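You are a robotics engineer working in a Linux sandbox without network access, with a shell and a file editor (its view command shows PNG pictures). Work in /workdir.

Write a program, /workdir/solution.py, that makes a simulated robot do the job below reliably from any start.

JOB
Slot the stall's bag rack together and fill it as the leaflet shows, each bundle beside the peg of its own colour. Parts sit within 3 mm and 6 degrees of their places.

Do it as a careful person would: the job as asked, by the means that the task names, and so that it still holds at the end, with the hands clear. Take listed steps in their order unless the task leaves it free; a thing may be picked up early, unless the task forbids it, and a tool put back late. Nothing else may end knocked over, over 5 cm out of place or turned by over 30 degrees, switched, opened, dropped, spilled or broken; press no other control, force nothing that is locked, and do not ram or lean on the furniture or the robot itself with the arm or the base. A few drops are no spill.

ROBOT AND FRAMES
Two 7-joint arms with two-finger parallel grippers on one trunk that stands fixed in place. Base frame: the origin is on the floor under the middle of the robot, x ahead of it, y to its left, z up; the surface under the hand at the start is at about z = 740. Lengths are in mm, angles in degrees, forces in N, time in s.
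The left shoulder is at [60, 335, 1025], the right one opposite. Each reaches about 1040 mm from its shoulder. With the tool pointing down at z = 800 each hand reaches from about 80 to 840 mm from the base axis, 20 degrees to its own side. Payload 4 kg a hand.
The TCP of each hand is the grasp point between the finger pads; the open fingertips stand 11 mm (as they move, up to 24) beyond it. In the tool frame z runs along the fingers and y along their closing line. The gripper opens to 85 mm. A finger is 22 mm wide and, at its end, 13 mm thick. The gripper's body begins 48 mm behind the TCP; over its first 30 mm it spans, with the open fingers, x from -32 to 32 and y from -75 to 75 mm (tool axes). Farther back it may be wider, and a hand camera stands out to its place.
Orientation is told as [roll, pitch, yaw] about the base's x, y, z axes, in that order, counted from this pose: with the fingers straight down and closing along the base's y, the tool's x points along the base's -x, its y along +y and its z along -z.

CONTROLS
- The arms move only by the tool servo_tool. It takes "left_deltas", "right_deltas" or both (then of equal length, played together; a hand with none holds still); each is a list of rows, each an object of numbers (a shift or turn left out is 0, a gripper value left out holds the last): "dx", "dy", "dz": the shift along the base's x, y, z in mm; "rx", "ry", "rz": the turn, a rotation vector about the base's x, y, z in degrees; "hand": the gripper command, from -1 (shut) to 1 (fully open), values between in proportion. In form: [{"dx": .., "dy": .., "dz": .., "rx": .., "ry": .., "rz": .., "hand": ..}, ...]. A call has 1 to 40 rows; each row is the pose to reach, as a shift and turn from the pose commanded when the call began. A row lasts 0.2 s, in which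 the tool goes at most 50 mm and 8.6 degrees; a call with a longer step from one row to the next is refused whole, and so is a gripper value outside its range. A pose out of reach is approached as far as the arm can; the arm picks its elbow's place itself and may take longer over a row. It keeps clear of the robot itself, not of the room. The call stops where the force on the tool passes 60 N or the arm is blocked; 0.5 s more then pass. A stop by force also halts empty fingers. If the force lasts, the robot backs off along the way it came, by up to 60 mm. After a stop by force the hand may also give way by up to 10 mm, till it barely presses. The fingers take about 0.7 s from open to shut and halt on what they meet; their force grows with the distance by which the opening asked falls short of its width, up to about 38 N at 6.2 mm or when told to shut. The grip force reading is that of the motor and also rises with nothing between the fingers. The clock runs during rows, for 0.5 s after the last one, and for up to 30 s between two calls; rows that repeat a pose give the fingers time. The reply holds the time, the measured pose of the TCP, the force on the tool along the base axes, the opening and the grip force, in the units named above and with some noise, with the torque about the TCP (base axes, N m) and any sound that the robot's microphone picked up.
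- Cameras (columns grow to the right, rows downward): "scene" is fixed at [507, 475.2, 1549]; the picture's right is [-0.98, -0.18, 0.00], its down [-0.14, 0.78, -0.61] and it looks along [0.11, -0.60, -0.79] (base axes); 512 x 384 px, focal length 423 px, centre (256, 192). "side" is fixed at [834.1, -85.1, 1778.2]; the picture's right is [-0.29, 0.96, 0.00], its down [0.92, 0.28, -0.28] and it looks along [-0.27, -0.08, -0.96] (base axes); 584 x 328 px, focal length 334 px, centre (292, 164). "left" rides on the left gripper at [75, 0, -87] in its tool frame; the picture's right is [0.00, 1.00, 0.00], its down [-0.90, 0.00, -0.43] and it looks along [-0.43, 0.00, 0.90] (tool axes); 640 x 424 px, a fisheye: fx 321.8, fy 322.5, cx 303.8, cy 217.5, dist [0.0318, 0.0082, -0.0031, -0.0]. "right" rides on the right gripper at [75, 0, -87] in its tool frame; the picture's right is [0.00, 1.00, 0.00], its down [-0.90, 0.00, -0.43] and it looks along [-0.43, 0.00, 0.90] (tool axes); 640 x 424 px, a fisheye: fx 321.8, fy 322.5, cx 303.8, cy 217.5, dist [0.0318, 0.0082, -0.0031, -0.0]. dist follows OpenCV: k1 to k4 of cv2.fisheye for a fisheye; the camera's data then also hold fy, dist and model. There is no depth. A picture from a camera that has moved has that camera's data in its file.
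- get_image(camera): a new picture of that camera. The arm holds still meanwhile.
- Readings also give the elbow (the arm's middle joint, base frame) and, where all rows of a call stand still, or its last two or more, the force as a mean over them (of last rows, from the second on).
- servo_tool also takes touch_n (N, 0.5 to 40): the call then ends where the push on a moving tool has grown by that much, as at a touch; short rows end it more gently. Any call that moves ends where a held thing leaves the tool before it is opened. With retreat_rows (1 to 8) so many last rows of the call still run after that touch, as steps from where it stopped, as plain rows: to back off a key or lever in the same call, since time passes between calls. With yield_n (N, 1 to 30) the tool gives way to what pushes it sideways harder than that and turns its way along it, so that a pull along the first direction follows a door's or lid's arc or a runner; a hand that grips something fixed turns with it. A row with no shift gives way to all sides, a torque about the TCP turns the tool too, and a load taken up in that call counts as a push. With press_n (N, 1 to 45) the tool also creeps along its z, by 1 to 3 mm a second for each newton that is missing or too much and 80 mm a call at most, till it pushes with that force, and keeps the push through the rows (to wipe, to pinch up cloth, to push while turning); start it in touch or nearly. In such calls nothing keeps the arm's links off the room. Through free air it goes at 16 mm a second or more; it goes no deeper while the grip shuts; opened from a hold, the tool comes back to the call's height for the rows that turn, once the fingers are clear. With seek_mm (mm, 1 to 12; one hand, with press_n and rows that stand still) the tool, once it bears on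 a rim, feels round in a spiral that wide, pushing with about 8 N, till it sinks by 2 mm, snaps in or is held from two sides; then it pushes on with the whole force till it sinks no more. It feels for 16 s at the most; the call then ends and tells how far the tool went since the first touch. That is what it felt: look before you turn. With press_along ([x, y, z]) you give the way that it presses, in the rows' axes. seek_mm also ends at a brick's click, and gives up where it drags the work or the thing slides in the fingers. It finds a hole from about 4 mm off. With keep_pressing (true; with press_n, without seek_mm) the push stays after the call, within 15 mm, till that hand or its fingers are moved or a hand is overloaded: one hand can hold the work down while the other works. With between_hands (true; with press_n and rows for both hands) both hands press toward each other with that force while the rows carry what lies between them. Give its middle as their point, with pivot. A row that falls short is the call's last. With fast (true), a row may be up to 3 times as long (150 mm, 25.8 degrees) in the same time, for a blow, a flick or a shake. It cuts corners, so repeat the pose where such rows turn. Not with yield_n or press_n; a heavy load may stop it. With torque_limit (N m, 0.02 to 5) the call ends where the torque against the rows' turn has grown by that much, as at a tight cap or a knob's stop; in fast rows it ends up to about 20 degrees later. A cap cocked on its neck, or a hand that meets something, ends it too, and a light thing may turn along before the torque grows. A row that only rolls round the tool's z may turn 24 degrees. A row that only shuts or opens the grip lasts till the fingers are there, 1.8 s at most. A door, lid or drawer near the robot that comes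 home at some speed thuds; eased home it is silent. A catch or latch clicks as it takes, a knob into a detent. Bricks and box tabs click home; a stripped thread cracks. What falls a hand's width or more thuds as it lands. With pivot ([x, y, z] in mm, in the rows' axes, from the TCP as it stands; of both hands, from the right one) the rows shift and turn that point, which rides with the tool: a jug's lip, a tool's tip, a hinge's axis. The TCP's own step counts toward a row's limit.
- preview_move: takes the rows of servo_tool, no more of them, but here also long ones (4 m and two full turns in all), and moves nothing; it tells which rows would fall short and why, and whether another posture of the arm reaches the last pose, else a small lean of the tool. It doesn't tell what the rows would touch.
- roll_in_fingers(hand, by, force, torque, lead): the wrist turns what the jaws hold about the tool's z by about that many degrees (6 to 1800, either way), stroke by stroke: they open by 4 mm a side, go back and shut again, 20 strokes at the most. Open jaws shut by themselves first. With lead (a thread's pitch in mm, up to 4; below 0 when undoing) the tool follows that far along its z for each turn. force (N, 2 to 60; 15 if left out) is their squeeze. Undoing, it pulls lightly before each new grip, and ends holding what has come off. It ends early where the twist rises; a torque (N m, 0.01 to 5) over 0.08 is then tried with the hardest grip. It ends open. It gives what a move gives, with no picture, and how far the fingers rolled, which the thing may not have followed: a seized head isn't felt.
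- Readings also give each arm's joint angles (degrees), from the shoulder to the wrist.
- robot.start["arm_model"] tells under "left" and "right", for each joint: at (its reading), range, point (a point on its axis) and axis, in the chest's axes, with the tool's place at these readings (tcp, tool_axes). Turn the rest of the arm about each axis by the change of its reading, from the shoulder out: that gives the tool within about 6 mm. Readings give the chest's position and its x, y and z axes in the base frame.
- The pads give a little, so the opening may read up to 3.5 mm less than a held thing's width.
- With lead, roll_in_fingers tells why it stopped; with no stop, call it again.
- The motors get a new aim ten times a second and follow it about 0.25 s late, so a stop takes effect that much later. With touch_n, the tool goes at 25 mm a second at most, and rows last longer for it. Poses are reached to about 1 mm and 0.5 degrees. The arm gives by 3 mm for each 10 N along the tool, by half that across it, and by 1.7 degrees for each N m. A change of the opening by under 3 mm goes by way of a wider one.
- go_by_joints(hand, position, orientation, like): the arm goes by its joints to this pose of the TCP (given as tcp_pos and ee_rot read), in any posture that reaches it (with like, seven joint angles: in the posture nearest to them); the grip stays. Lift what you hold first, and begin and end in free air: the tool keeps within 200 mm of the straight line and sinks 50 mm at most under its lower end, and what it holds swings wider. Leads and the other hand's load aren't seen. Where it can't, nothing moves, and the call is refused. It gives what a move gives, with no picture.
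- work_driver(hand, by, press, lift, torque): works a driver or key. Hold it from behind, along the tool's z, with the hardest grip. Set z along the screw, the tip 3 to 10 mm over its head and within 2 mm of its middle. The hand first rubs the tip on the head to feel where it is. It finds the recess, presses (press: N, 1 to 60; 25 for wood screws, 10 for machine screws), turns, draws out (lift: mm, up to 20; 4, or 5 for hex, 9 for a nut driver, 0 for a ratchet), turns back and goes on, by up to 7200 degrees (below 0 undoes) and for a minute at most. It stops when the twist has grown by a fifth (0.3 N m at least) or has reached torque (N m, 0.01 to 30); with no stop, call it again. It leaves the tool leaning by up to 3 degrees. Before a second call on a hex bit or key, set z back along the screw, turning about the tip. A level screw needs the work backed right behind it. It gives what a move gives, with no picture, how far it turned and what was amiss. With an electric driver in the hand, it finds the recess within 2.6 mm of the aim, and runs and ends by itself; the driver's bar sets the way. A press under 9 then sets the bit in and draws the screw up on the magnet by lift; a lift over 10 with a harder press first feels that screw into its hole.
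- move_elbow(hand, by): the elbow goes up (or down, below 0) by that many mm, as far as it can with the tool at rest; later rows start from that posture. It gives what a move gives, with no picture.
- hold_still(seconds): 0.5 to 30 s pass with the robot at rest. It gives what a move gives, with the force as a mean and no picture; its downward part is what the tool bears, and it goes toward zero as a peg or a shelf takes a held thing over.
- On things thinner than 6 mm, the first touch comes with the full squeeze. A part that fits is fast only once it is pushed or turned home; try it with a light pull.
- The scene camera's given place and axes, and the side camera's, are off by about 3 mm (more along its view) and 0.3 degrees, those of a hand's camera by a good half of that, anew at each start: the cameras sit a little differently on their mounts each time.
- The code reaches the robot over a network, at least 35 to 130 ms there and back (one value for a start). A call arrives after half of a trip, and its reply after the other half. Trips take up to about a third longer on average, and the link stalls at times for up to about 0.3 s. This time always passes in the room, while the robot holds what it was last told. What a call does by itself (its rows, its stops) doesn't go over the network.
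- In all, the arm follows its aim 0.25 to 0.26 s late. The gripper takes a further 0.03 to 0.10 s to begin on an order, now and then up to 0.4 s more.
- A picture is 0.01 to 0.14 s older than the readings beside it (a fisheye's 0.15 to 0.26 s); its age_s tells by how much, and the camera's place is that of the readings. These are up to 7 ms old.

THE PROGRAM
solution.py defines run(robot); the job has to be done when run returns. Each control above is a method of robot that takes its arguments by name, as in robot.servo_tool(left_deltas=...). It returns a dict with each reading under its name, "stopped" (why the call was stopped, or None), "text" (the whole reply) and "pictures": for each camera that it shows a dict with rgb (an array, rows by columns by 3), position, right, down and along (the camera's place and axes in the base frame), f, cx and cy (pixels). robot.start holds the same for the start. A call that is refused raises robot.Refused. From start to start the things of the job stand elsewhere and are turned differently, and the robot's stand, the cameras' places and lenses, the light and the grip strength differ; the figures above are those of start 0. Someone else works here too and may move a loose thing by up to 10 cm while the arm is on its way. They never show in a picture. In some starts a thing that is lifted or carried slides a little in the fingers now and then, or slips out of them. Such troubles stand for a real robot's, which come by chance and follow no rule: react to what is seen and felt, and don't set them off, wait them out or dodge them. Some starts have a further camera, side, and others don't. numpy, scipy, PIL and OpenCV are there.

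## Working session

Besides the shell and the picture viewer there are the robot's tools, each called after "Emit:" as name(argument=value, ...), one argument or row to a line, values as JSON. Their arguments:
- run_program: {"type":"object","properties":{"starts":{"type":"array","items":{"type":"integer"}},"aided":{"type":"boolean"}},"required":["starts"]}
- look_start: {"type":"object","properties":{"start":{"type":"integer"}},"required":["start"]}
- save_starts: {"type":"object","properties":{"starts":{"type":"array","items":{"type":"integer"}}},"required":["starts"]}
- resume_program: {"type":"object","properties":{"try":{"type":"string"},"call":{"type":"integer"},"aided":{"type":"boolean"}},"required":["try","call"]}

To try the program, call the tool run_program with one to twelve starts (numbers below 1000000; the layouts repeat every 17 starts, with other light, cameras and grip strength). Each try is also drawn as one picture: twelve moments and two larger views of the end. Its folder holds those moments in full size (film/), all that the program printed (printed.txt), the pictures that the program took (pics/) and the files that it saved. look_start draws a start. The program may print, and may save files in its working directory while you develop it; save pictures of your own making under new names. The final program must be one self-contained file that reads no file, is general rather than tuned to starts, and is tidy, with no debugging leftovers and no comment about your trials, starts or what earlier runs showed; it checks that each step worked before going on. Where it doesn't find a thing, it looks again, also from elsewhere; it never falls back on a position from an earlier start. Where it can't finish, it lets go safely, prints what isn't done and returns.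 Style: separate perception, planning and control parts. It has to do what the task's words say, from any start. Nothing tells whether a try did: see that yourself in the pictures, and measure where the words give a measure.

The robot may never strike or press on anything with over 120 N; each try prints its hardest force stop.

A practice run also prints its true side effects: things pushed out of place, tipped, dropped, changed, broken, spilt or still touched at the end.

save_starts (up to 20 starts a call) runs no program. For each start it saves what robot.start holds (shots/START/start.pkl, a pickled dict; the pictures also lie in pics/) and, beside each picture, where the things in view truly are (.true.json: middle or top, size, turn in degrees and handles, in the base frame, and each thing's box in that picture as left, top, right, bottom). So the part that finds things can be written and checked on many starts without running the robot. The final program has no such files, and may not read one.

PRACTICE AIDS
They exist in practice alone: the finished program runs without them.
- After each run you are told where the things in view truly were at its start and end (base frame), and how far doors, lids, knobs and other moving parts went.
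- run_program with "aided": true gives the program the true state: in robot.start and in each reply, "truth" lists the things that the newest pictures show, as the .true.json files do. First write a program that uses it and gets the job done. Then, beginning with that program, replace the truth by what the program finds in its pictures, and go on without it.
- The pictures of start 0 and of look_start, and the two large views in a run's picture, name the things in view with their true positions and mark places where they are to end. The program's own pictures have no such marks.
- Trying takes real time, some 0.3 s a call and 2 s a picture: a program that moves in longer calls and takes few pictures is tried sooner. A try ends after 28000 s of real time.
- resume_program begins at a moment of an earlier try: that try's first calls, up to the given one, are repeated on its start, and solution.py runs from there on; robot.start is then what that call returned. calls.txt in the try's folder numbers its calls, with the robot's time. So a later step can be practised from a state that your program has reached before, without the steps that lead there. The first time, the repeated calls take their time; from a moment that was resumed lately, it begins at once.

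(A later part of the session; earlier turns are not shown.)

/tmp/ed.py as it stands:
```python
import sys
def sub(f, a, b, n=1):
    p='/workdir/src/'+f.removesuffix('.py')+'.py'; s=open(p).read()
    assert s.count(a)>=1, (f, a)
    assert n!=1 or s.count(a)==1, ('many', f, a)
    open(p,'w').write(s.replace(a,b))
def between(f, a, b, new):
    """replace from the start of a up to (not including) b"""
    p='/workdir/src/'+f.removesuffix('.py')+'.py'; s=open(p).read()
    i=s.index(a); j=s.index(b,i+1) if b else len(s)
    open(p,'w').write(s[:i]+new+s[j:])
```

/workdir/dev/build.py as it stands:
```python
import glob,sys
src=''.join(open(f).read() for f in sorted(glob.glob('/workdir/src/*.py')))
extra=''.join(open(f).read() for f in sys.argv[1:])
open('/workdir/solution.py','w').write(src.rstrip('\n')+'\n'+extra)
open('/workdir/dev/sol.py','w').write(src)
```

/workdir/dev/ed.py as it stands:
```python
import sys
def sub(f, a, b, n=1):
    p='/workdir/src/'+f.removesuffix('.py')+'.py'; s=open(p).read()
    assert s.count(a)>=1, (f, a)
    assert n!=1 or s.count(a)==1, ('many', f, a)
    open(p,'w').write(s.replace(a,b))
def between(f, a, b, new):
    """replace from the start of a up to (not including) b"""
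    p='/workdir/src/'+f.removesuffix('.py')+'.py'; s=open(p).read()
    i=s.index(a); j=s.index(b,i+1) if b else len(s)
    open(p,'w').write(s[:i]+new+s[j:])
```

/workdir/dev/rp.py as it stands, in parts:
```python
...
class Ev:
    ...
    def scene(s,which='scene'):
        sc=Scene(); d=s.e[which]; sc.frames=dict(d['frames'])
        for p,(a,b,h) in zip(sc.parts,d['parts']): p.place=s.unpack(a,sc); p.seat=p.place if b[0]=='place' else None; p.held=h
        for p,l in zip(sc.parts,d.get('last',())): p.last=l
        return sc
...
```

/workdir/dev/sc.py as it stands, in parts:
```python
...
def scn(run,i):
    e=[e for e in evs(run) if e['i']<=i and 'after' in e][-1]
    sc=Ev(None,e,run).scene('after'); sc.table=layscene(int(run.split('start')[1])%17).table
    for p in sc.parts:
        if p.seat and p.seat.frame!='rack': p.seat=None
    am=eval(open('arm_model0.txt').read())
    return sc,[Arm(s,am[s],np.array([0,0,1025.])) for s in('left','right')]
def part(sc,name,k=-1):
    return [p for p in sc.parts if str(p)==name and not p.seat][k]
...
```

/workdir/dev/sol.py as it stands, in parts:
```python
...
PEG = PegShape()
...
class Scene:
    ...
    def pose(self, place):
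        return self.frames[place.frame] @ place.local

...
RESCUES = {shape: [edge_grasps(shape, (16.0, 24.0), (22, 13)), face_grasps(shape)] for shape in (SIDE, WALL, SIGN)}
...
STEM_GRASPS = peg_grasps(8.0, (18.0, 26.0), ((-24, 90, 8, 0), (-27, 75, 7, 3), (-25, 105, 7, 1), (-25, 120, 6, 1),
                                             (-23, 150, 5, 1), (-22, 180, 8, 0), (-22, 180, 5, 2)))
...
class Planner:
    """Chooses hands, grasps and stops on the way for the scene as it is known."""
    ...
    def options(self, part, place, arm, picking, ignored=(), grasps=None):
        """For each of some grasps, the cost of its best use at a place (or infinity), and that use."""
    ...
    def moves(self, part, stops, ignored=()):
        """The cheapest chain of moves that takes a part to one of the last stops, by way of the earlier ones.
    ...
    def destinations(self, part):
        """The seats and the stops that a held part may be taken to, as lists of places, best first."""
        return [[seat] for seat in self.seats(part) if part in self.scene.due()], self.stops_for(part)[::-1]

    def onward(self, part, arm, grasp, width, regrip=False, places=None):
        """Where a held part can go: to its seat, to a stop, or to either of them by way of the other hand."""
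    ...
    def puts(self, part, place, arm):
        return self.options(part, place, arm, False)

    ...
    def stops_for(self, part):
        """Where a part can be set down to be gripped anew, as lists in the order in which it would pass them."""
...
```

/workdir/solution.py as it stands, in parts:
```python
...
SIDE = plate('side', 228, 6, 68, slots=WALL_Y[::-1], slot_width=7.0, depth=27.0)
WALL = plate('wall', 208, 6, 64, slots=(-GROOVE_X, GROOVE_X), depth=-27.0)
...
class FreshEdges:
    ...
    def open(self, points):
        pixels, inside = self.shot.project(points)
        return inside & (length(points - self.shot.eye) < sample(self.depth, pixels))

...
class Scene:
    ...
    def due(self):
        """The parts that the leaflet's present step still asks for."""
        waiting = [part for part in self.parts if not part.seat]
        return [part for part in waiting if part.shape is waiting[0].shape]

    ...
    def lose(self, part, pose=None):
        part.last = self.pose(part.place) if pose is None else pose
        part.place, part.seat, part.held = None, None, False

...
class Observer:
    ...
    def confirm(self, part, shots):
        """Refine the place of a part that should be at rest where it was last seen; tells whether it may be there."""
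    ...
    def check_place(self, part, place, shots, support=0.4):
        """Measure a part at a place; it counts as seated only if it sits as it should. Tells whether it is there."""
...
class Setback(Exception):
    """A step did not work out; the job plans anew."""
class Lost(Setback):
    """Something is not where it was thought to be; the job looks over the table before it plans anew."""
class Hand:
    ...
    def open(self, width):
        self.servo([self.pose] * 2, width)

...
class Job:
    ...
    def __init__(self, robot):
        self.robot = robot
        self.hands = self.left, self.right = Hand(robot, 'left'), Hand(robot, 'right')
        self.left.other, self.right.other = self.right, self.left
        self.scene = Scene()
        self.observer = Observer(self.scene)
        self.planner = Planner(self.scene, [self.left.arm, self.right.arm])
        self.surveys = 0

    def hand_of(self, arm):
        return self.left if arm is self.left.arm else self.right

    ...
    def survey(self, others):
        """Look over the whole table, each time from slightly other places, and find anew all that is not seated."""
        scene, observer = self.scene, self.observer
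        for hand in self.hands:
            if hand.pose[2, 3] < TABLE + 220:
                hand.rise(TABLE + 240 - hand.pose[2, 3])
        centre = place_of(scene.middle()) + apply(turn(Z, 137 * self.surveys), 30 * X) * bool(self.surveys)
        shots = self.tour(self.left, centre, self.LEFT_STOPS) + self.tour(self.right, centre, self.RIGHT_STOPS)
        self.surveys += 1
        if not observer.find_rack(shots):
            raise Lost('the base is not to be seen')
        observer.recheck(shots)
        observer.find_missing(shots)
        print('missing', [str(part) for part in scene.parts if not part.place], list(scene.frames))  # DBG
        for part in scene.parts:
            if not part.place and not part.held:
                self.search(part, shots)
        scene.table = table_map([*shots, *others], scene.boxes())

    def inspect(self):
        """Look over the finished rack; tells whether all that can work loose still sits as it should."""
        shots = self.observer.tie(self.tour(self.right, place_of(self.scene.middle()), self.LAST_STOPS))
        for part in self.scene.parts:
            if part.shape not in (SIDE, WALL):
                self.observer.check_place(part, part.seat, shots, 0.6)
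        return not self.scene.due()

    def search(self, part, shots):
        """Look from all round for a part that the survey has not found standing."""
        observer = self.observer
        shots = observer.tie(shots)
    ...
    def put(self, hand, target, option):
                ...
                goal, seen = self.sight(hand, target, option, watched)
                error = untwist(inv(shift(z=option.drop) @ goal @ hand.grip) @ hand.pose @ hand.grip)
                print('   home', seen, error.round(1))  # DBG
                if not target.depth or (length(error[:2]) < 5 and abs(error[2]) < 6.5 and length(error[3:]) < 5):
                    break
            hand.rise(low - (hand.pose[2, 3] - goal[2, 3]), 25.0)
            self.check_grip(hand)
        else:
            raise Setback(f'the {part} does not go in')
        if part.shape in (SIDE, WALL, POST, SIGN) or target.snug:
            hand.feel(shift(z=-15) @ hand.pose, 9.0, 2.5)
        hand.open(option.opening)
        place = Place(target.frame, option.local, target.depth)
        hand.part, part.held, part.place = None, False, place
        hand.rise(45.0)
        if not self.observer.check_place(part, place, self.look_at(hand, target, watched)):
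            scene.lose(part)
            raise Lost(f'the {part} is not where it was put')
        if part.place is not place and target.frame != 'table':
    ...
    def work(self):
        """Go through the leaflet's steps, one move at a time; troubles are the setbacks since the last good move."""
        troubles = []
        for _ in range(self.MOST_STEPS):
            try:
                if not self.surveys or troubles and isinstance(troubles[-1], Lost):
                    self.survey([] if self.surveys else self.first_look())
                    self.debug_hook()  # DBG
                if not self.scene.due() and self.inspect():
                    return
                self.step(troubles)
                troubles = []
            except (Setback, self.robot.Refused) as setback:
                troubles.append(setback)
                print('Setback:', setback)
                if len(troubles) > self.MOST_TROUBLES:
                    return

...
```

```bash
cd /workdir/dev; cp -r ../src src_bak5; cat > /tmp/e.py <<'EOF'
from ed import *
sub('70_job', """        self.surveys = 0

""", """        self.surveys = 0
        self.stale = False            # whether the table is to be looked over as soon as the hands are empty

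""")
sub('70_job', """        self.surveys += 1
""", """        self.surveys, self.stale = self.surveys + 1, False
""")
sub('70_job', """        for part in self.scene.parts:
            if part.shape not in (SIDE, WALL):
                self.observer.check_place(part, part.seat, shots, 0.6)
        return not self.scene.due()
""", """        for part in self.scene.parts:
            if part.shape in (SIDE, WALL) or self.observer.check_place(part, part.seat, shots, 0.6):
                continue
            if not self.observer.confirm(part, shots):
                self.scene.lose(part)
                raise Lost(f'the {part} is no longer in its place')
        return not self.scene.due()
""")
sub('70_job', """        else:
            raise Setback(f'the {part} does not go in')
""", """        else:
            self.stale = True
            raise Setback(f'the {part} does not go in')
""")
sub('70_job', """                if not self.surveys or troubles and isinstance(troubles[-1], Lost):
""", """                lost = bool(troubles) and isinstance(troubles[-1], Lost)
                if lost or not self.surveys or self.stale and not any(hand.part for hand in self.hands):
""")
EOF
python3 /tmp/e.py; cat > plan4.py <<'EOF'
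PLANS = [[('peg', 1, .6)],
         [('peg', 3, .75)],
         [('peg', 0, .5), ('post', 0, .6)],
         [('peg', 2, .85)],
         [('peg', 2, .35)],
         [('peg', 1, .9), ('post', 1, .85)],
         [('peg', 3, .55)]]
EOF
cd /workdir; rm -rf /tmp/slots; python3 dev/build.py dev/wrap.py dev/drop.py dev/plan4.py; python3 -c "import ast;ast.parse(open('solution.py').read())"; du -sh runs
```

```text
2.6G	runs
```

Emit:
run_program(
  starts=[86,89,91,92,95,97,101],
  aided=true,
)

```text
start 86: the program ran to its end; ended at 1446 s after 659 calls; force stops 0; side effects: none; picture: runs/019_start86/film.png
truly, at the start (base frame, mm): rack base middle [610.0, 58.0, 751.0], turned -90.0 degrees; cross wall middle [460.0, 325.0, 778.0], turned -90.0 degrees; cross wall middle [500.0, 325.0, 778.0], turned -90.0 degrees; cross wall middle [540.0, 325.0, 778.0], turned -90.0 degrees; cross wall middle [580.0, 325.0, 778.0], turned -90.0 degrees; cross wall middle [620.0, 314.0, 778.0], turned -90.0 degrees; slotted side middle [660.0, 325.0, 780.0], turned -90.0 degrees; slotted side middle [700.0, 325.0, 780.0], turned -90.0 degrees; stall sign middle [742.0, 325.0, 781.0], turned -90.0 degrees; sign post middle [671.0, -120.0, 816.0], turned -90.0 degrees; sign post middle [723.0, -120.0, 816.0], turned -90.0 degrees; orange bag bundle middle [629.0, -330.0, 791.0], turned -96.0 degrees; orange marker peg middle [500.0, -161.0, 749.0], turned -144.0 degrees; purple bag bundle middle [473.0, -255.0, 791.0], turned -90.0 degrees; purple marker peg middle [641.0, -197.0, 757.0], turned 123.0 degrees; green bag bundle middle [805.0, -259.0, 791.0], turned -133.0 degrees
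truly, at the end (base frame, mm): rack base middle [605.0, 57.0, 751.0], turned -91.0 degrees; cross wall middle [640.0, 72.0, 794.0], turned -91.0 degrees; cross wall middle [496.0, 72.0, 794.0], turned -91.0 degrees; cross wall middle [544.0, 73.0, 794.0], turned -91.0 degrees; cross wall middle [592.0, 72.0, 794.0], turned 89.0 degrees; cross wall middle [688.0, 71.0, 794.0], turned 89.0 degrees; slotted side middle [591.0, -17.0, 782.0], turned -1.0 degrees; slotted side middle [594.0, 160.0, 782.0], turned -1.0 degrees; stall sign middle [724.0, 70.0, 885.0], turned -91.0 degrees; sign post middle [725.0, 130.0, 818.0], turned -90.0 degrees; sign post middle [723.0, 10.0, 818.0], turned -91.0 degrees; orange bag bundle middle [520.0, 73.0, 813.0], turned 89.0 degrees; orange marker peg middle [519.0, -49.0, 765.0], turned 22.0 degrees; purple bag bundle middle [568.0, 73.0, 813.0], turned 89.0 degrees; purple marker peg middle [566.0, -50.0, 765.0], turned -59.0 degrees; green bag bundle middle [617.0, 71.0, 813.0], turned -91.0 degrees
PLAN 1 [('peg', 3, 0.75)]
Setback: the fingers met something on their way to the purple peg
DROPPED red peg row 22
LOST red peg width 0.0 at [665. -55. 946.]
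Setback: the red peg slipped out
Done: the rack is built and filled.
real 1644 cpu 251 calls 660
rss 347

start 89: the program ran to its end; ended at 1997 s after 875 calls; force stops 0; side effects: none; picture: runs/019_start89/film.png
truly, at the start (base frame, mm): rack base middle [589.0, 13.0, 751.0], turned -90.0 degrees; cross wall middle [460.0, 275.0, 778.0], turned -90.0 degrees; cross wall middle [500.0, 275.0, 778.0], turned -90.0 degrees; cross wall middle [540.0, 275.0, 778.0], turned -90.0 degrees; cross wall middle [580.0, 275.0, 778.0], turned -90.0 degrees; cross wall middle [620.0, 275.0, 778.0], turned -90.0 degrees; slotted side middle [660.0, 275.0, 780.0], turned -90.0 degrees; slotted side middle [700.0, 275.0, 780.0], turned -90.0 degrees; stall sign middle [742.0, 275.0, 781.0], turned -90.0 degrees; sign post middle [671.0, -170.0, 816.0], turned -90.0 degrees; sign post middle [723.0, -170.0, 816.0], turned -90.0 degrees; orange bag bundle middle [641.0, -307.0, 791.0], turned -119.0 degrees; orange marker peg middle [515.0, -170.0, 763.0], turned -90.0 degrees; purple bag bundle middle [445.0, -311.0, 791.0], turned -92.0 degrees; purple marker peg middle [623.0, -269.0, 749.0], turned -5.0 degrees; green bag bundle middle [871.0, -288.0, 791.0], turned -96.0 degrees
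truly, at the end (base frame, mm): rack base middle [589.0, 13.0, 751.0], turned -90.0 degrees; cross wall middle [673.0, 29.0, 794.0], turned -90.0 degrees; cross wall middle [625.0, 29.0, 794.0], turned 90.0 degrees; cross wall middle [481.0, 29.0, 794.0], turned -90.0 degrees; cross wall middle [577.0, 29.0, 794.0], turned 90.0 degrees; cross wall middle [529.0, 29.0, 794.0], turned -90.0 degrees; slotted side middle [577.0, 118.0, 782.0], turned 180.0 degrees; slotted side middle [577.0, -60.0, 782.0], turned 0.0 degrees; stall sign middle [708.0, 28.0, 885.0], turned -90.0 degrees; sign post middle [708.0, 88.0, 818.0], turned -90.0 degrees; sign post middle [708.0, -32.0, 818.0], turned -90.0 degrees; orange bag bundle middle [507.0, 31.0, 813.0], turned -90.0 degrees; orange marker peg middle [504.0, -94.0, 765.0], turned 174.0 degrees; purple bag bundle middle [552.0, 30.0, 813.0], turned 90.0 degrees; purple marker peg middle [552.0, -94.0, 765.0], turned 44.0 degrees; green bag bundle middle [599.0, 32.0, 813.0], turned 90.0 degrees
PLAN 3 [('peg', 2, 0.85)]
Setback: the fingers met something on their way to the green peg
Setback: the green peg had to be laid down
LOST side width 0.0 at [658. 247. 845.]
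Setback: the side slipped out
FOUND side (array([659., 272., 780.]), array([-0., -0.,  1.]), 'stand', False, 16)
DROPPED purple peg row 21
LOST purple peg width 0.3 at [553. -97. 855.]
Setback: the purple peg slipped out
Setback: the purple peg had to be laid down
Done: the rack is built and filled.
real 2378 cpu 505 calls 876
rss 452

start 91: the program ran to its end; ended at 1878 s after 754 calls; force stops 0; side effects: none; picture: runs/019_start91/film.png
truly, at the start (base frame, mm): rack base middle [620.0, -88.0, 751.0], turned -90.0 degrees; cross wall middle [510.0, 175.0, 778.0], turned -90.0 degrees; cross wall middle [550.0, 175.0, 778.0], turned -90.0 degrees; cross wall middle [590.0, 175.0, 778.0], turned -90.0 degrees; cross wall middle [630.0, 175.0, 778.0], turned -90.0 degrees; cross wall middle [670.0, 175.0, 778.0], turned -90.0 degrees; slotted side middle [710.0, 175.0, 780.0], turned -90.0 degrees; slotted side middle [750.0, 175.0, 780.0], turned -90.0 degrees; stall sign middle [792.0, 175.0, 781.0], turned -90.0 degrees; sign post middle [721.0, -270.0, 816.0], turned -90.0 degrees; sign post middle [773.0, -270.0, 816.0], turned -90.0 degrees; orange bag bundle middle [705.0, -397.0, 791.0], turned -94.0 degrees; orange marker peg middle [565.0, -270.0, 763.0], turned -90.0 degrees; purple bag bundle middle [527.0, -395.0, 791.0], turned 104.0 degrees; purple marker peg middle [670.0, -232.0, 749.0], turned 1.0 degrees; green bag bundle middle [836.0, -359.0, 791.0], turned -165.0 degrees
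truly, at the end (base frame, mm): rack base middle [617.0, -90.0, 751.0], turned -90.0 degrees; cross wall middle [700.0, -76.0, 794.0], turned -90.0 degrees; cross wall middle [557.0, -75.0, 794.0], turned -90.0 degrees; cross wall middle [509.0, -75.0, 794.0], turned 90.0 degrees; cross wall middle [652.0, -75.0, 794.0], turned -90.0 degrees; cross wall middle [604.0, -75.0, 794.0], turned -90.0 degrees; slotted side middle [605.0, 13.0, 782.0], turned 180.0 degrees; slotted side middle [604.0, -164.0, 782.0], turned 0.0 degrees; stall sign middle [792.0, 175.0, 781.0], turned -90.0 degrees; sign post middle [721.0, -270.0, 816.0], turned -90.0 degrees; sign post middle [773.0, -270.0, 816.0], turned -90.0 degrees; orange bag bundle middle [705.0, -397.0, 791.0], turned -94.0 degrees; orange marker peg middle [532.0, -196.0, 765.0], turned -46.0 degrees; purple bag bundle middle [527.0, -395.0, 791.0], turned 104.0 degrees; purple marker peg middle [503.0, -520.0, 757.0], turned -48.0 degrees; green bag bundle middle [836.0, -359.0, 791.0], turned -165.0 degrees
Setback: the purple peg had to be laid down
PLAN 6 [('peg', 3, 0.55)]
LOST wall width 0.0 at [624.  81. 922.]
Setback: the wall slipped out
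FOUND wall (array([572., 154., 784.]), array([-0.  , -0.68,  0.73]), 'table', True, 52)
DROPPED purple peg row 18
LOST purple peg width 0.0 at [ 556. -223.  887.]
Setback: the purple peg slipped out
Setback: the purple peg had to be laid down
Setback: the purple peg had to be laid down
Setback: the purple peg had to be laid down
Setback: the purple peg had to be laid down
Setback: the purple peg had to be laid down
Setback: the purple peg had to be laid down
Setback: the purple peg had to be laid down
Not done; not in the rack: purple peg, post, post, sign, red bundle, green bundle, purple bundle, orange bundle.
real 2164 cpu 514 calls 755
rss 451

start 92: the program ran to its end; ended at 3190 s after 1406 calls; force stops 0; side effects: none; picture: runs/019_start92/film.png
truly, at the start (base frame, mm): rack base middle [528.0, -44.0, 751.0], turned -94.0 degrees; cross wall middle [360.0, 225.0, 778.0], turned -90.0 degrees; cross wall middle [400.0, 225.0, 778.0], turned -90.0 degrees; cross wall middle [440.0, 225.0, 778.0], turned -90.0 degrees; cross wall middle [480.0, 225.0, 778.0], turned -90.0 degrees; cross wall middle [520.0, 225.0, 778.0], turned -90.0 degrees; slotted side middle [560.0, 225.0, 780.0], turned -90.0 degrees; slotted side middle [600.0, 225.0, 780.0], turned -90.0 degrees; stall sign middle [642.0, 225.0, 781.0], turned -90.0 degrees; sign post middle [571.0, -220.0, 816.0], turned -90.0 degrees; sign post middle [623.0, -220.0, 816.0], turned -90.0 degrees; orange bag bundle middle [545.0, -396.0, 791.0], turned -77.0 degrees; orange marker peg middle [415.0, -220.0, 763.0], turned -90.0 degrees; purple bag bundle middle [397.0, -395.0, 791.0], turned -90.0 degrees; purple marker peg middle [504.0, -267.0, 749.0], turned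 -169.0 degrees; green bag bundle middle [677.0, -345.0, 791.0], turned 78.0 degrees
truly, at the end (base frame, mm): rack base middle [526.0, -44.0, 751.0], turned -94.0 degrees; cross wall middle [467.0, -24.0, 794.0], turned 86.0 degrees; cross wall middle [419.0, -21.0, 794.0], turned 86.0 degrees; cross wall middle [515.0, -28.0, 794.0], turned 86.0 degrees; cross wall middle [563.0, -31.0, 794.0], turned -94.0 degrees; cross wall middle [610.0, -35.0, 794.0], turned -94.0 degrees; slotted side middle [508.0, -116.0, 782.0], turned -4.0 degrees; slotted side middle [521.0, 61.0, 782.0], turned 176.0 degrees; stall sign middle [642.0, 225.0, 781.0], turned -90.0 degrees; sign post middle [570.0, -210.0, 816.0], turned -90.0 degrees; sign post middle [623.0, -220.0, 816.0], turned -90.0 degrees; orange bag bundle middle [545.0, -396.0, 791.0], turned -77.0 degrees; orange marker peg middle [433.0, -144.0, 765.0], turned 175.0 degrees; purple bag bundle middle [401.0, -430.0, 791.0], turned 0.0 degrees; purple marker peg middle [482.0, -148.0, 765.0], turned -167.0 degrees; green bag bundle middle [677.0, -345.0, 791.0], turned 78.0 degrees
PLAN 4 [('peg', 2, 0.35)]
LOST wall width 0.4 at [400. 201. 841.]
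Setback: the wall slipped out
FOUND wall (array([399., 225., 778.]), array([-0.,  0.,  1.]), 'stand', False, 16)
DROPPED green peg row 6
LOST green peg width 0.3 at [ 429. -227.  880.]
Setback: the green peg slipped out
Setback: the red peg does not go in
FOUND post (array([ 571., -210.,  816.]), array([0.17, 0.  , 0.99]), 'table', True, 14)
LOST red peg width 0.0 at [ 467. -220.  880.]
Setback: the red peg slipped out
Setback: the red peg had to be laid down
Setback: the red peg had to be laid down
Setback: the red peg had to be laid down
Not done; not in the rack: red peg, post, post, sign, red bundle, green bundle, purple bundle, orange bundle.
CRASH ine 2714, in make
    self.put(hand, move.target, move.put)
    ~~~~~~~~^^^^^^^^^^^^^^^^^^^^^^^^^^^^^
  File "solution.py", line 2650, in put
    goal, seen = self.sight(hand, target, option, watched)
                 ~~~~~~~~~~^^^^^^^^^^^^^^^^^^^^^^^^^^^^^^^
  File "solution.py", line 2600, in sight
    shots = self.look_at(hand, target, watched)
  File "solution.py", line 2493, in look_at
    shots = [hand.look()] + ([hand.other.look()] if watched else [])
                              ~~~~~~~~~~~~~~~^^
  File "solution.py", line 2250, in look
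    return self.shot_of(self.robot.get_image(camera=self.side)['pictures'][self.side])
                        ~~~~~~~~~~~~~~~~~~~~^^^^^^^^^^^^^^^^^^
  File "solution.py", line 2827, in call
    if len(s.log) > CAP[0]: CAP[0] += 40; raise RuntimeError('STOP')
                                          ^^^^^^^^^^^^^^^^^^^^^^^^^^
RuntimeError: STOP

real 3607 cpu 793 calls 1407
rss 450

start 95: the program ran to its end; ended at 2505 s after 1026 calls; force stops 0; side effects: none; picture: runs/019_start95/film.png
truly, at the start (base frame, mm): rack base middle [537.0, 14.0, 751.0], turned -91.0 degrees; cross wall middle [410.0, 275.0, 778.0], turned -90.0 degrees; cross wall middle [450.0, 275.0, 778.0], turned -90.0 degrees; cross wall middle [490.0, 275.0, 778.0], turned -90.0 degrees; cross wall middle [530.0, 275.0, 778.0], turned -90.0 degrees; cross wall middle [570.0, 275.0, 778.0], turned -90.0 degrees; slotted side middle [610.0, 275.0, 780.0], turned -90.0 degrees; slotted side middle [650.0, 275.0, 780.0], turned -90.0 degrees; stall sign middle [692.0, 275.0, 781.0], turned -90.0 degrees; sign post middle [621.0, -170.0, 816.0], turned -90.0 degrees; sign post middle [673.0, -170.0, 816.0], turned -90.0 degrees; orange bag bundle middle [571.0, -347.0, 791.0], turned -76.0 degrees; orange marker peg middle [465.0, -170.0, 763.0], turned -90.0 degrees; purple bag bundle middle [422.0, -334.0, 791.0], turned 104.0 degrees; purple marker peg middle [550.0, -130.0, 749.0], turned -177.0 degrees; green bag bundle middle [700.0, -333.0, 791.0], turned -58.0 degrees
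truly, at the end (base frame, mm): rack base middle [527.0, 12.0, 751.0], turned -93.0 degrees; cross wall middle [515.0, 28.0, 794.0], turned 87.0 degrees; cross wall middle [467.0, 30.0, 794.0], turned -93.0 degrees; cross wall middle [418.0, 33.0, 794.0], turned 87.0 degrees; cross wall middle [611.0, 24.0, 794.0], turned -93.0 degrees; cross wall middle [563.0, 26.0, 794.0], turned -93.0 degrees; slotted side middle [510.0, -60.0, 782.0], turned -3.0 degrees; slotted side middle [519.0, 116.0, 782.0], turned -3.0 degrees; stall sign middle [646.0, 21.0, 885.0], turned -93.0 degrees; sign post middle [649.0, 82.0, 818.0], turned 87.0 degrees; sign post middle [644.0, -39.0, 818.0], turned -93.0 degrees; orange bag bundle middle [443.0, 32.0, 813.0], turned 87.0 degrees; orange marker peg middle [437.0, -91.0, 765.0], turned -180.0 degrees; purple bag bundle middle [493.0, 31.0, 813.0], turned -92.0 degrees; purple marker peg middle [486.0, -93.0, 765.0], turned 3.0 degrees; green bag bundle middle [539.0, 27.0, 813.0], turned 88.0 degrees
PLAN 2 [('peg', 0, 0.5), ('post', 0, 0.6)]
Setback: the red peg has moved
Setback: the red peg could not be lifted
Setback: the red peg could not be lifted
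Setback: the purple peg had to be laid down
DROPPED green peg row 12
LOST green peg width 0.4 at [483. -90. 897.]
Setback: the green peg slipped out
Setback: the red peg could not be lifted
DROPPED post row 6
LOST post width 0.0 at [652.  61. 934.]
Setback: the post slipped out
FOUND post (array([754.,  22., 749.]), array([ 0.03, -1.  ,  0.  ]), 'table', True, 0)
Setback: the post had to be slid along
FOUND post (array([753.,  12., 748.]), array([-0.03,  1.  ,  0.  ]), 'table', True, 0)
Setback: the post had to be slid along
FOUND post (array([753.,  11., 748.]), array([-0.02,  1.  ,  0.  ]), 'table', True, 0)
Setback: the post had to be slid along
FOUND post (array([753.,   9., 748.]), array([-0.02,  1.  ,  0.  ]), 'table', True, 0)
Setback: the post had to be slid along
FOUND post (array([724., -43., 748.]), array([-1.  , -0.01,  0.  ]), 'table', True, 0)
Done: the rack is built and filled.
real 2924 cpu 718 calls 1027
rss 420

start 97: the program ran to its end; ended at 2391 s after 930 calls; force stops 0; side effects: none; picture: runs/019_start97/film.png
truly, at the start (base frame, mm): rack base middle [427.0, -83.0, 751.0], turned -88.0 degrees; cross wall middle [310.0, 175.0, 778.0], turned -90.0 degrees; cross wall middle [350.0, 175.0, 778.0], turned -90.0 degrees; cross wall middle [390.0, 175.0, 778.0], turned -90.0 degrees; cross wall middle [430.0, 175.0, 778.0], turned -90.0 degrees; cross wall middle [470.0, 175.0, 778.0], turned -90.0 degrees; slotted side middle [510.0, 175.0, 780.0], turned -90.0 degrees; slotted side middle [550.0, 175.0, 780.0], turned -90.0 degrees; stall sign middle [592.0, 175.0, 781.0], turned -90.0 degrees; sign post middle [521.0, -270.0, 816.0], turned -90.0 degrees; sign post middle [573.0, -270.0, 816.0], turned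 -90.0 degrees; orange bag bundle middle [481.0, -439.0, 791.0], turned -73.0 degrees; orange marker peg middle [365.0, -270.0, 763.0], turned -90.0 degrees; purple bag bundle middle [333.0, -451.0, 791.0], turned 83.0 degrees; purple marker peg middle [459.0, -232.0, 749.0], turned 4.0 degrees; green bag bundle middle [666.0, -367.0, 791.0], turned 13.0 degrees
truly, at the end (base frame, mm): rack base middle [426.0, -82.0, 751.0], turned -88.0 degrees; cross wall middle [316.0, -71.0, 794.0], turned -88.0 degrees; cross wall middle [364.0, -69.0, 794.0], turned -88.0 degrees; cross wall middle [412.0, -67.0, 794.0], turned -88.0 degrees; cross wall middle [508.0, -64.0, 794.0], turned 92.0 degrees; cross wall middle [460.0, -66.0, 794.0], turned -88.0 degrees; slotted side middle [415.0, -156.0, 782.0], turned 2.0 degrees; slotted side middle [410.0, 21.0, 782.0], turned -178.0 degrees; stall sign middle [592.0, 175.0, 781.0], turned -90.0 degrees; sign post middle [542.0, -4.0, 818.0], turned -88.0 degrees; sign post middle [520.0, -136.0, 832.0], turned 91.0 degrees; orange bag bundle middle [481.0, -439.0, 791.0], turned -73.0 degrees; orange marker peg middle [345.0, -192.0, 765.0], turned -148.0 degrees; purple bag bundle middle [333.0, -451.0, 791.0], turned 83.0 degrees; purple marker peg middle [392.0, -190.0, 765.0], turned 128.0 degrees; green bag bundle middle [666.0, -367.0, 791.0], turned 13.0 degrees
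PLAN 5 [('peg', 1, 0.9), ('post', 1, 0.85)]
DROPPED purple peg row 8
LOST purple peg width 0.0 at [ 394. -194.  855.]
Setback: the purple peg slipped out
Setback: the fingers met something on their way to the purple peg
Setback: the fingers met something on their way to the purple peg
Setback: the purple peg had to be laid down
DROPPED post row 4
LOST post width 0.3 at [ 545. -122.  970.]
Setback: the post slipped out
FOUND post (array([ 705., -170.,  756.]), array([-0.75, -0.67,  0.  ]), 'table', True, 0)
Setback: no way was found to bring the post into the rack
FOUND post None
Setback: no way was found to bring the post into the rack
FOUND post None
Setback: no way was found to bring the post into the rack
FOUND post None
Setback: no way was found to bring the post into the rack
FOUND post None
Setback: no way was found to bring the post into the rack
FOUND post None
Setback: no way was found to bring the post into the rack
FOUND post None
Setback: no way was found to bring the post into the rack
Not done; not in the rack: post, sign, red bundle, green bundle, purple bundle, orange bundle.
real 2860 cpu 832 calls 931
rss 464

start 101: the program ran to its end; ended at 1845 s after 830 calls; force stops 0; side effects: none; picture: runs/019_start101/film.png
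truly, at the start (base frame, mm): rack base middle [431.0, -38.0, 751.0], turned -90.0 degrees; cross wall middle [310.0, 225.0, 778.0], turned -90.0 degrees; cross wall middle [350.0, 225.0, 778.0], turned -90.0 degrees; cross wall middle [390.0, 225.0, 778.0], turned -90.0 degrees; cross wall middle [430.0, 225.0, 778.0], turned -90.0 degrees; cross wall middle [470.0, 225.0, 778.0], turned -90.0 degrees; slotted side middle [510.0, 225.0, 780.0], turned -90.0 degrees; slotted side middle [550.0, 225.0, 780.0], turned -90.0 degrees; stall sign middle [592.0, 225.0, 781.0], turned -90.0 degrees; sign post middle [521.0, -220.0, 816.0], turned -90.0 degrees; sign post middle [573.0, -220.0, 816.0], turned -90.0 degrees; orange bag bundle middle [479.0, -355.0, 791.0], turned -90.0 degrees; orange marker peg middle [362.0, -180.0, 749.0], turned -4.0 degrees; purple bag bundle middle [325.0, -407.0, 791.0], turned -104.0 degrees; purple marker peg middle [462.0, -256.0, 752.0], turned -163.0 degrees; green bag bundle middle [680.0, -344.0, 791.0], turned -79.0 degrees
truly, at the end (base frame, mm): rack base middle [430.0, -38.0, 751.0], turned -90.0 degrees; cross wall middle [321.0, -22.0, 794.0], turned 90.0 degrees; cross wall middle [369.0, -22.0, 794.0], turned -90.0 degrees; cross wall middle [417.0, -23.0, 794.0], turned -90.0 degrees; cross wall middle [465.0, -22.0, 794.0], turned 90.0 degrees; cross wall middle [513.0, -22.0, 794.0], turned 90.0 degrees; slotted side middle [417.0, -111.0, 782.0], turned 0.0 degrees; slotted side middle [417.0, 66.0, 782.0], turned 0.0 degrees; stall sign middle [548.0, -22.0, 885.0], turned 90.0 degrees; sign post middle [549.0, -82.0, 818.0], turned 90.0 degrees; sign post middle [549.0, 38.0, 818.0], turned -90.0 degrees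; orange bag bundle middle [346.0, -22.0, 813.0], turned 90.0 degrees; orange marker peg middle [345.0, -145.0, 765.0], turned 105.0 degrees; purple bag bundle middle [392.0, -23.0, 813.0], turned 90.0 degrees; purple marker peg middle [393.0, -148.0, 771.0], turned -1.0 degrees; green bag bundle middle [443.0, -23.0, 813.0], turned -91.0 degrees
PLAN 0 [('peg', 1, 0.6)]
Setback: the purple peg has moved
Setback: the orange peg had to be laid down
DROPPED green peg row 13
LOST green peg width 0.0 at [ 415. -164.  886.]
Setback: the green peg slipped out
OFF purple peg [ 4.   2.3  0.9  0.2 -0.1  0. ]
Setback: the purple peg does not sit right
Setback: the green peg had to be laid down
Done: the rack is built and filled.
real 2205 cpu 351 calls 831
rss 347
```

```bash
cd /workdir/dev; cat d.sh; grep -n "MOVE\|Setback\|DROP\|LOST\|taken\|width\|FOUND\|sounded" ../runs/019_start91/dbg.txt | cut -c1-200 | sed -n '1,200p' | awk 'NR<14 || NR>34' | head -90
```

```text
#!/bin/bash
# d.sh run from to  : compact debug lines
sed -e 's/array(//g; s/\])/]/g; s/  */ /g; s/\[ /[/g; s/ \]/]/g; s/\. /.0 /g; s/ ,/,/g; s/-0\.0/0/g; s/\b0\.0/0/g; s/the commanded pose.*//' /workdir/runs/$1*/dbg.txt | awk -F'[][]' -v a=${2:-0} -v b=${3:-99999} '$2>=a && $2<=b' | cut -c1-${W:-170}
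2:[23] MOVE purple peg right pick  None pad [-3. -0. -1.] [1. 0. 0.] 107 t 49.4
5:[29]    sounded [-0.3  0.3  1.9  0.2 -0.  -0.1] 1.0
6:[31]    width 18.8
8:[37] Setback: the purple peg had to be laid down
27:[61] MOVE purple peg right pick  None pad [-2.  0.  5.] [ 1.  0. -0.] 14 t 164.4
30:[66]    sounded [-0.1  0.   2.1  0.   0.3 -0.1] 0.9
31:[68]    width 18.4
33:[73] MOVE purple peg left pick offer None pad [ -3.   0. -27.] [0.9 0.  0.5] 53 t 219.8
35:[82]    taken 8.1 [ 0.9 -0.2  0.5  0.1  0.  -0.1] [0.3 0.1 0.7]
36:[88] MOVE purple peg right pick offer ('bar', [-130.0, 0.0, 10.0], 0.0) pad [0. 0. 4.] [ 0.  0. -1.] 25 t 256.7
38:[96]    taken 19.0 [ 0.6  0.  -0.1  0.1 -0.1  0.1] [ 0.1 -0.7  0.1]
53:[116] MOVE side left pick  None pad [-0.  0. 22.] [-0.  0. -1.] 1 t 303.1
55:[121]    sounded [ 0.3  0.1  3.3 -0.1  0.2  0.1] 0.6
186:[329] MOVE wall right pick offer ('rack', [0.0, -48.0, 32.0], 0.0) pad [-22.   0.   6.] [ 0.  0. -1.] 30 t 818.4
188:[339]    taken 6.2 [-0.4  1.  -0.9  0.   0.1  0.1] [1.4 2.  0.9]
203:[360] MOVE wall right pick  None pad [-45.   0.  20.] [-0.  0. -1.] 6 t 883.2
205:[368]    sounded [ 0.1  1.4  4.1  0.1  0.1 -0.1] 0.6
206:[370]    width 5.9
209:[375] MOVE wall right   ('rack', [0.0, -96.0, 32.0], 0.0) pad [-42.   0.  18.] [ 0.  0. -1.] 2 t 920.0
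230:[397] MOVE green peg right pick  ('rack', [122.0, 24.0, 10.0], 0.0) pad [-0.  0.  5.] [ 0.2  0.  -1. ] 3 t 973.8
233:[405]    width 18.8
248:[423] MOVE red peg right pick  ('rack', [122.0, 72.0, 10.0], 0.0) pad [0. 0. 5.] [-0.2  0.  -1. ] 4 t 1016.0
251:[431]    width 19.0
269:[451] MOVE orange peg right pick  ('rack', [122.0, -72.0, 10.0], 0.0) pad [0. 0. 5.] [-0.2  0.  -1. ] 4 t 1075.2
272:[459]    width 18.7
287:[477] MOVE purple peg right pick  ('rack', [122.0, -24.0, 10.0], 0.0) pad [0. 0. 5.] [-0.2  0.  -1. ] 4 t 1115.4
290:[486]    width 19.0
291:[489] DROPPED purple peg row 18
292:[489] LOST purple peg width 0.0 at [ 556. -223.  887.]
293:[489] Setback: the purple peg slipped out
302:[513] MOVE purple peg right pick  None pad [-0.  6. -3.] [ 0. -0.  1.] 108 t 1188.0
304:[518]    sounded [1.2 0.4 3.6 0.1 0.  0. ] 1.0
305:[520]    width 18.8
307:[526] Setback: the purple peg had to be laid down
316:[550] MOVE purple peg right pick  None pad [-0.  0. -3.] [ 0. -0.  1.] 110 t 1285.8
318:[555]    sounded [ 0.  -0.2  3.6 -0.2 -0.1  0.1] 1.0
319:[557]    width 18.5
321:[563] Setback: the purple peg had to be laid down
330:[587] MOVE purple peg right pick  None pad [ 0. -4. -7.] [-0.   0.5  0.9] 112 t 1392.5
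332:[593]    sounded [-0.6  1.5  4.1  0.   0.3  0.1] 1.0
333:[595]    width 18.6
335:[601] Setback: the purple peg had to be laid down
344:[625] MOVE purple peg right pick  None pad [ 3. -2. -7.] [-0.4  0.2  0.9] 113 t 1506.9
346:[631]    sounded [-0.1 -0.9  3.7 -0.2  0.  -0.3] 1.0
347:[633]    width 18.5
349:[640] Setback: the purple peg had to be laid down
358:[664] MOVE purple peg right pick  None pad [-2. -3. -7.] [0.2 0.4 0.9] 114 t 1611.9
360:[670]    sounded [ 0.5 -0.3  3.4  0.   0.1  0. ] 1.0
361:[672]    width 18.9
363:[678] Setback: the purple peg had to be laid down
372:[702] MOVE purple peg right pick  None pad [-0.  0. -3.] [ 0. -0.  1.] 115 t 1711.4
375:[707]    sounded [ 0.1 -0.   3.2  0.1  0.1 -0. ] 1.0
376:[709]    width 19.0
378:[715] Setback: the purple peg had to be laid down
387:[739] MOVE purple peg right pick  None pad [-3. -3. -7.] [0.4 0.4 0.9] 117 t 1807.7
389:[744]    sounded [-0.1  0.4  4.1  0.1 -0.   0.3] 1.0
390:[746]    width 18.9
392:[752] Setback: the purple peg had to be laid down
```

```bash
cd /workdir/dev; cat sc.py; cat jb.py | head -50; W=190 ./d.sh 019_start91 486 560
```

```text
from nr import *
from rp import *
def scn(run,i):
    e=[e for e in evs(run) if e['i']<=i and 'after' in e][-1]
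    sc=Ev(None,e,run).scene('after'); sc.table=layscene(int(run.split('start')[1])%17).table
    for p in sc.parts:
        if p.seat and p.seat.frame!='rack': p.seat=None
    am=eval(open('arm_model0.txt').read())
    return sc,[Arm(s,am[s],np.array([0,0,1025.])) for s in('left','right')]
def part(sc,name,k=-1):
    return [p for p in sc.parts if str(p)==name and not p.seat][k]
def pics(run,idx,k=1,gamma=.8):
    log=rawlog(run); out=[]
    for i in idx:
        im=np.uint8(255*(pic(log,i)['rgb']/255.)**gamma); im=cv2.resize(im,None,fx=k,fy=k); cv2.putText(im,str(i),(5,20),0,.7,(255,255,0),2); out.append(im)
    return out
from rp import *
class Still:
    class Refused(Exception): pass
    def __init__(s,start): s.start=start
def jobat(run,i):
    """job with hands as read at call i and the scene of the last event before it"""
    evs=[e for e in events(run) if e.i<=i]; log=evs[0].log
    job=Job(Still(log[0][2])); sc=evs[-1].scene('after') if 'after' in evs[-1].e else evs[-1].scene()
    job.scene=sc; job.observer=Observer(sc); job.planner=Planner(sc,[job.left.arm,job.right.arm])
    k=max(j for j in range(i+1) if log[j][0]!='get_image')
    for h in job.hands: h.readings=log[k][2]; h.pose=h.measured()
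    try: sc.table=pickle.load(open(f'lay{int(run.split("start")[1])%17}.pkl','rb'))['table']
    except Exception: pass
    for e in evs[::-1]:
        if e.name in('examine','in_hand') and sc.parts[e.e['args'][0][1]].held:
            tool,grip=e.e['args'][1][1],e.e['args'][2][1]; p=sc.parts[e.e['args'][0][1]]
            h=min([h for h in job.hands if h.width<75] or job.hands,key=lambda h:distance(h.pose,tool)); h.part,h.grip,h.span=p,grip,h.width; break
    return job,log
def why(job,hand,goal,opening=None):
    arm,start,other=hand.arm,hand.pose,hand.other; body=hand.body(opening); obstacles=job.scene.obstacles(); oa=other.boxes()+other.load().at(other.pose)
    ends=np.array([start,goal]); ce,apart=body.gaps(ends,obstacles),min(40.0,arm.gaps(ends[:1],body,oa)[0]-5); reach=length(body.corners()[:,:2]).max()
    print('clear ends',ce,'apart',apart,'goal gap',arm.gaps(ends[1:],body,oa),'margins',arm.margin(ends),'spin',hand.spin)
    for height in np.arange(min(start[2,3],goal[2,3]),1140,45.0):
        a,b=(shift(z=max(height-e[2,3],0))@e for e in ends); across=arm.between(a,b,np.linspace(0,1,41),hand.spin)
        path=np.concatenate([arm.pulled_in(l) for l in (line(start,a,8),across,line(b,goal,8))]); needed=np.full(len(path),24.0)
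        for e,c in zip(ends,ce): needed=np.minimum(needed,c-1+0.4*(length(place_of(path-e)[:,:2])+reach*length(path[:,:3,0]-e[:3,0])))
        s=body.gaps(path,obstacles)-needed; m=arm.margin(path[8:-8],strict=False); g=arm.gaps(path,body,oa)
        print(round(height),'slack %.0f@%d margin %.0f@%d gap %.0f@%d'%(s.min(),s.argmin(),m.min(),m.argmin()+8,g.min(),g.argmin()))
[486] width 19.0
[489] DROPPED purple peg row 18
[489] LOST purple peg width 0 at [556.0 -223.0 887.]
[489] Setback: the purple peg slipped out
[513] confirm post (0.78, 281, [0, 0, -0.5, -0.1, 0.1, 0.8])
[513] confirm post (0.73, 254, [-0.1, -0.4, -0.3, -0.2, 0, 0.3])
[513] confirm sign (0.75, 477, [2.5, 0.3, 0.8, -1.1, 0.2, 0.3])
[513] confirm red bundle (0.83, 690, [0.2, -0.2, -0.5, 0.3, 0.1, 0.])
[513] confirm green bundle (0.85, 686, [1.0, 0.6, -0.7, -0.1, 0, -0.1])
[513] confirm purple bundle (0.85, 752, [0.8, -0.1, -0.7, 0, -0.1, 0.1])
[513] confirm orange bundle (0.84, 643, [0.3, -0.1, -0.5, 0.2, 0.2, -0.1])
[513] missing [] ['table', 'rack', 'leaflet', 'bar', 'stand']
[513] MOVE purple peg right pick None pad [0 6.0 -3.] [0 0 1.] 108 t 1188.0
[515] confirm purple peg (0.72, 50, [0.6, -1.6, 0, 0, 0, -0.])
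[518] sounded [1.2 0.4 3.6 0.1 0 0.] 1.0
[520] width 18.8
[524] servo right [-0.3 -0.5 -14.1 -0.1 -0.1 0.2] [-0.5 -0.3 0.1] stopped in row 8 (right hand): the force on the tool changed by as much as was asked; the 
[526] Setback: the purple peg had to be laid down
[550] confirm post (0.74, 313, [0.1, -0.4, -0.4, -0.2, -0.1, 0.3])
[550] confirm post (0.78, 325, [-0.1, -0.7, -0.4, 0.1, 0.1, -0.1])
[550] confirm sign (0.65, 472, [-0.8, -1.1, 0.5, 2.2, 0, -0.1])
[550] confirm red bundle (0.79, 741, [-0.4, 0, 0.5, -0.2, 0.1, -0.])
[550] confirm green bundle (0.85, 647, [-1.1, 0.1, 0.3, 0.2, 0.1, 0.2])
[550] confirm purple bundle (0.79, 796, [-0.8, 0.6, 0.5, 0.1, 0, -0.2])
[550] confirm orange bundle (0.79, 679, [-0.2, -0.3, 0.2, 0, 0, -0.3])
[550] missing [] ['table', 'rack', 'leaflet', 'bar', 'stand']
[550] MOVE purple peg right pick None pad [0 0 -3.] [0 0 1.] 110 t 1285.8
[552] confirm purple peg (0.83, 47, [-0.1, 0.8, 0, 0, 0, 0.])
[555] sounded [0 -0.2 3.6 -0.2 -0.1 0.1] 1.0
[557] width 18.5
```

```bash
cd /workdir/dev; cat > /tmp/a.py <<'EOF'
import sys; sys.path.insert(0,'/workdir/dev')
from sc import *
np.set_printoptions(precision=1,suppress=True,linewidth=200)
sc,arms=scn('019_start91',550); p=part(sc,'purple peg'); P=Planner(sc,arms)
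print(sc.pose(p.place), p.place.frame,p.place.depth,p.place.awry)
print([(str(q),q.place and q.place.frame,bool(q.seat)) for q in sc.parts if q.shape is PEG])
for g in RESCUES[PEG]:
  for arm in arms:
    c,o=P.options(p,p.place,arm,True,(),g); print(arm.sign,g.width,c)
seats,stops=P.destinations(p); print(len(seats),[len(s) for s in stops])
for s in seats+stops:
  for pl in s:
    for arm in arms: print(pl.frame,arm.sign,P.puts(p,pl,arm)[0].min())
c,o=P.options(p,p.place,arms[1],True,(),STEM_GRASPS)
for g in np.flatnonzero(np.isfinite(c)):
    m=P.onward(p,arms[1],STEM_GRASPS.poses[g],8.0); print(g,m and m.cost)
print(P.moves(p,[*P.stops_for(p),P.seats(p)[:1]]))
EOF
OMP_NUM_THREADS=1 python3 /tmp/a.py
```

```text
[[  -1.     0.     0.   502.2]
 [   0.     1.     0.  -520.5]
 [  -0.     0.    -1.   750. ]
 [   0.     0.     0.     1. ]] table 0.0 False
[('red peg', 'rack', True), ('green peg', 'rack', True), ('purple peg', 'table', False), ('orange peg', 'rack', True)]
1.0 8.0 [inf inf inf inf inf inf inf inf inf inf inf inf inf inf]
-1.0 8.0 [inf inf inf inf inf inf 2.7 inf 0.1 1.3 0.1 0.1 0.1 0.1]
1.0 19.0 [inf inf inf inf inf inf inf inf inf inf inf inf inf inf inf inf]
-1.0 19.0 [inf inf inf inf inf inf inf inf inf inf inf inf inf inf inf inf]
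1 [4]
rack 1.0 inf
rack -1.0 2.0659684270852576
bar 1.0 inf
bar -1.0 0.7581414467958696
bar 1.0 inf
bar -1.0 0.7581414467958489
bar 1.0 inf
bar -1.0 0.7581414467958805
bar 1.0 inf
bar -1.0 2.046332177686535
6 None
8 None
9 None
10 None
11 None
12 None
13 None
[Move(part=Part(shape=<sol.PegShape object at 0x7f02294f12b0>, colour='purple', place=Place(frame='table', local=array([[  -1. ,    0. ,    0. ,  502.2],
       [   0. ,    1. ,    0. , -520.5],
       [  -0. ,    0. ,   -1. ,  750. ],
       [   0. ,    0. ,    0. ,    1. ]]), depth=0.0, snug=False, awry=False), seat=None, held=False, last=array([[  -0. ,    1. ,   -0. ,  499.7],
       [   1. ,    0. ,   -0. , -519.5],
       [  -0. ,   -0. ,   -1. ,  749.1],
       [   0. ,    0. ,    0. ,    1. ]])), arm=<sol.Arm object at 0x7f0228e28a50>, grasp=array([[ -1. ,  -0.3,   0. ,  -0. ],
       [  0.3,  -1. ,  -0. ,   0. ],
       [  0. ,   0. ,   1. , -17. ],
       [  0. ,   0. ,   0. ,   1. ]]), width=0.0, cost=np.float64(105.84482055848187), pick=Option(local=array([[  -1. ,    0. ,    0. ,  502.2],
       [   0. ,    1. ,    0. , -520.5],
       [  -0. ,    0. ,   -1. ,  750. ],
       [   0. ,    0. ,    0. ,    1. ]]), opening=np.float64(28.0), drop=0.0), target=None, put=None, offer=None, slide=None, drag=False)]
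```

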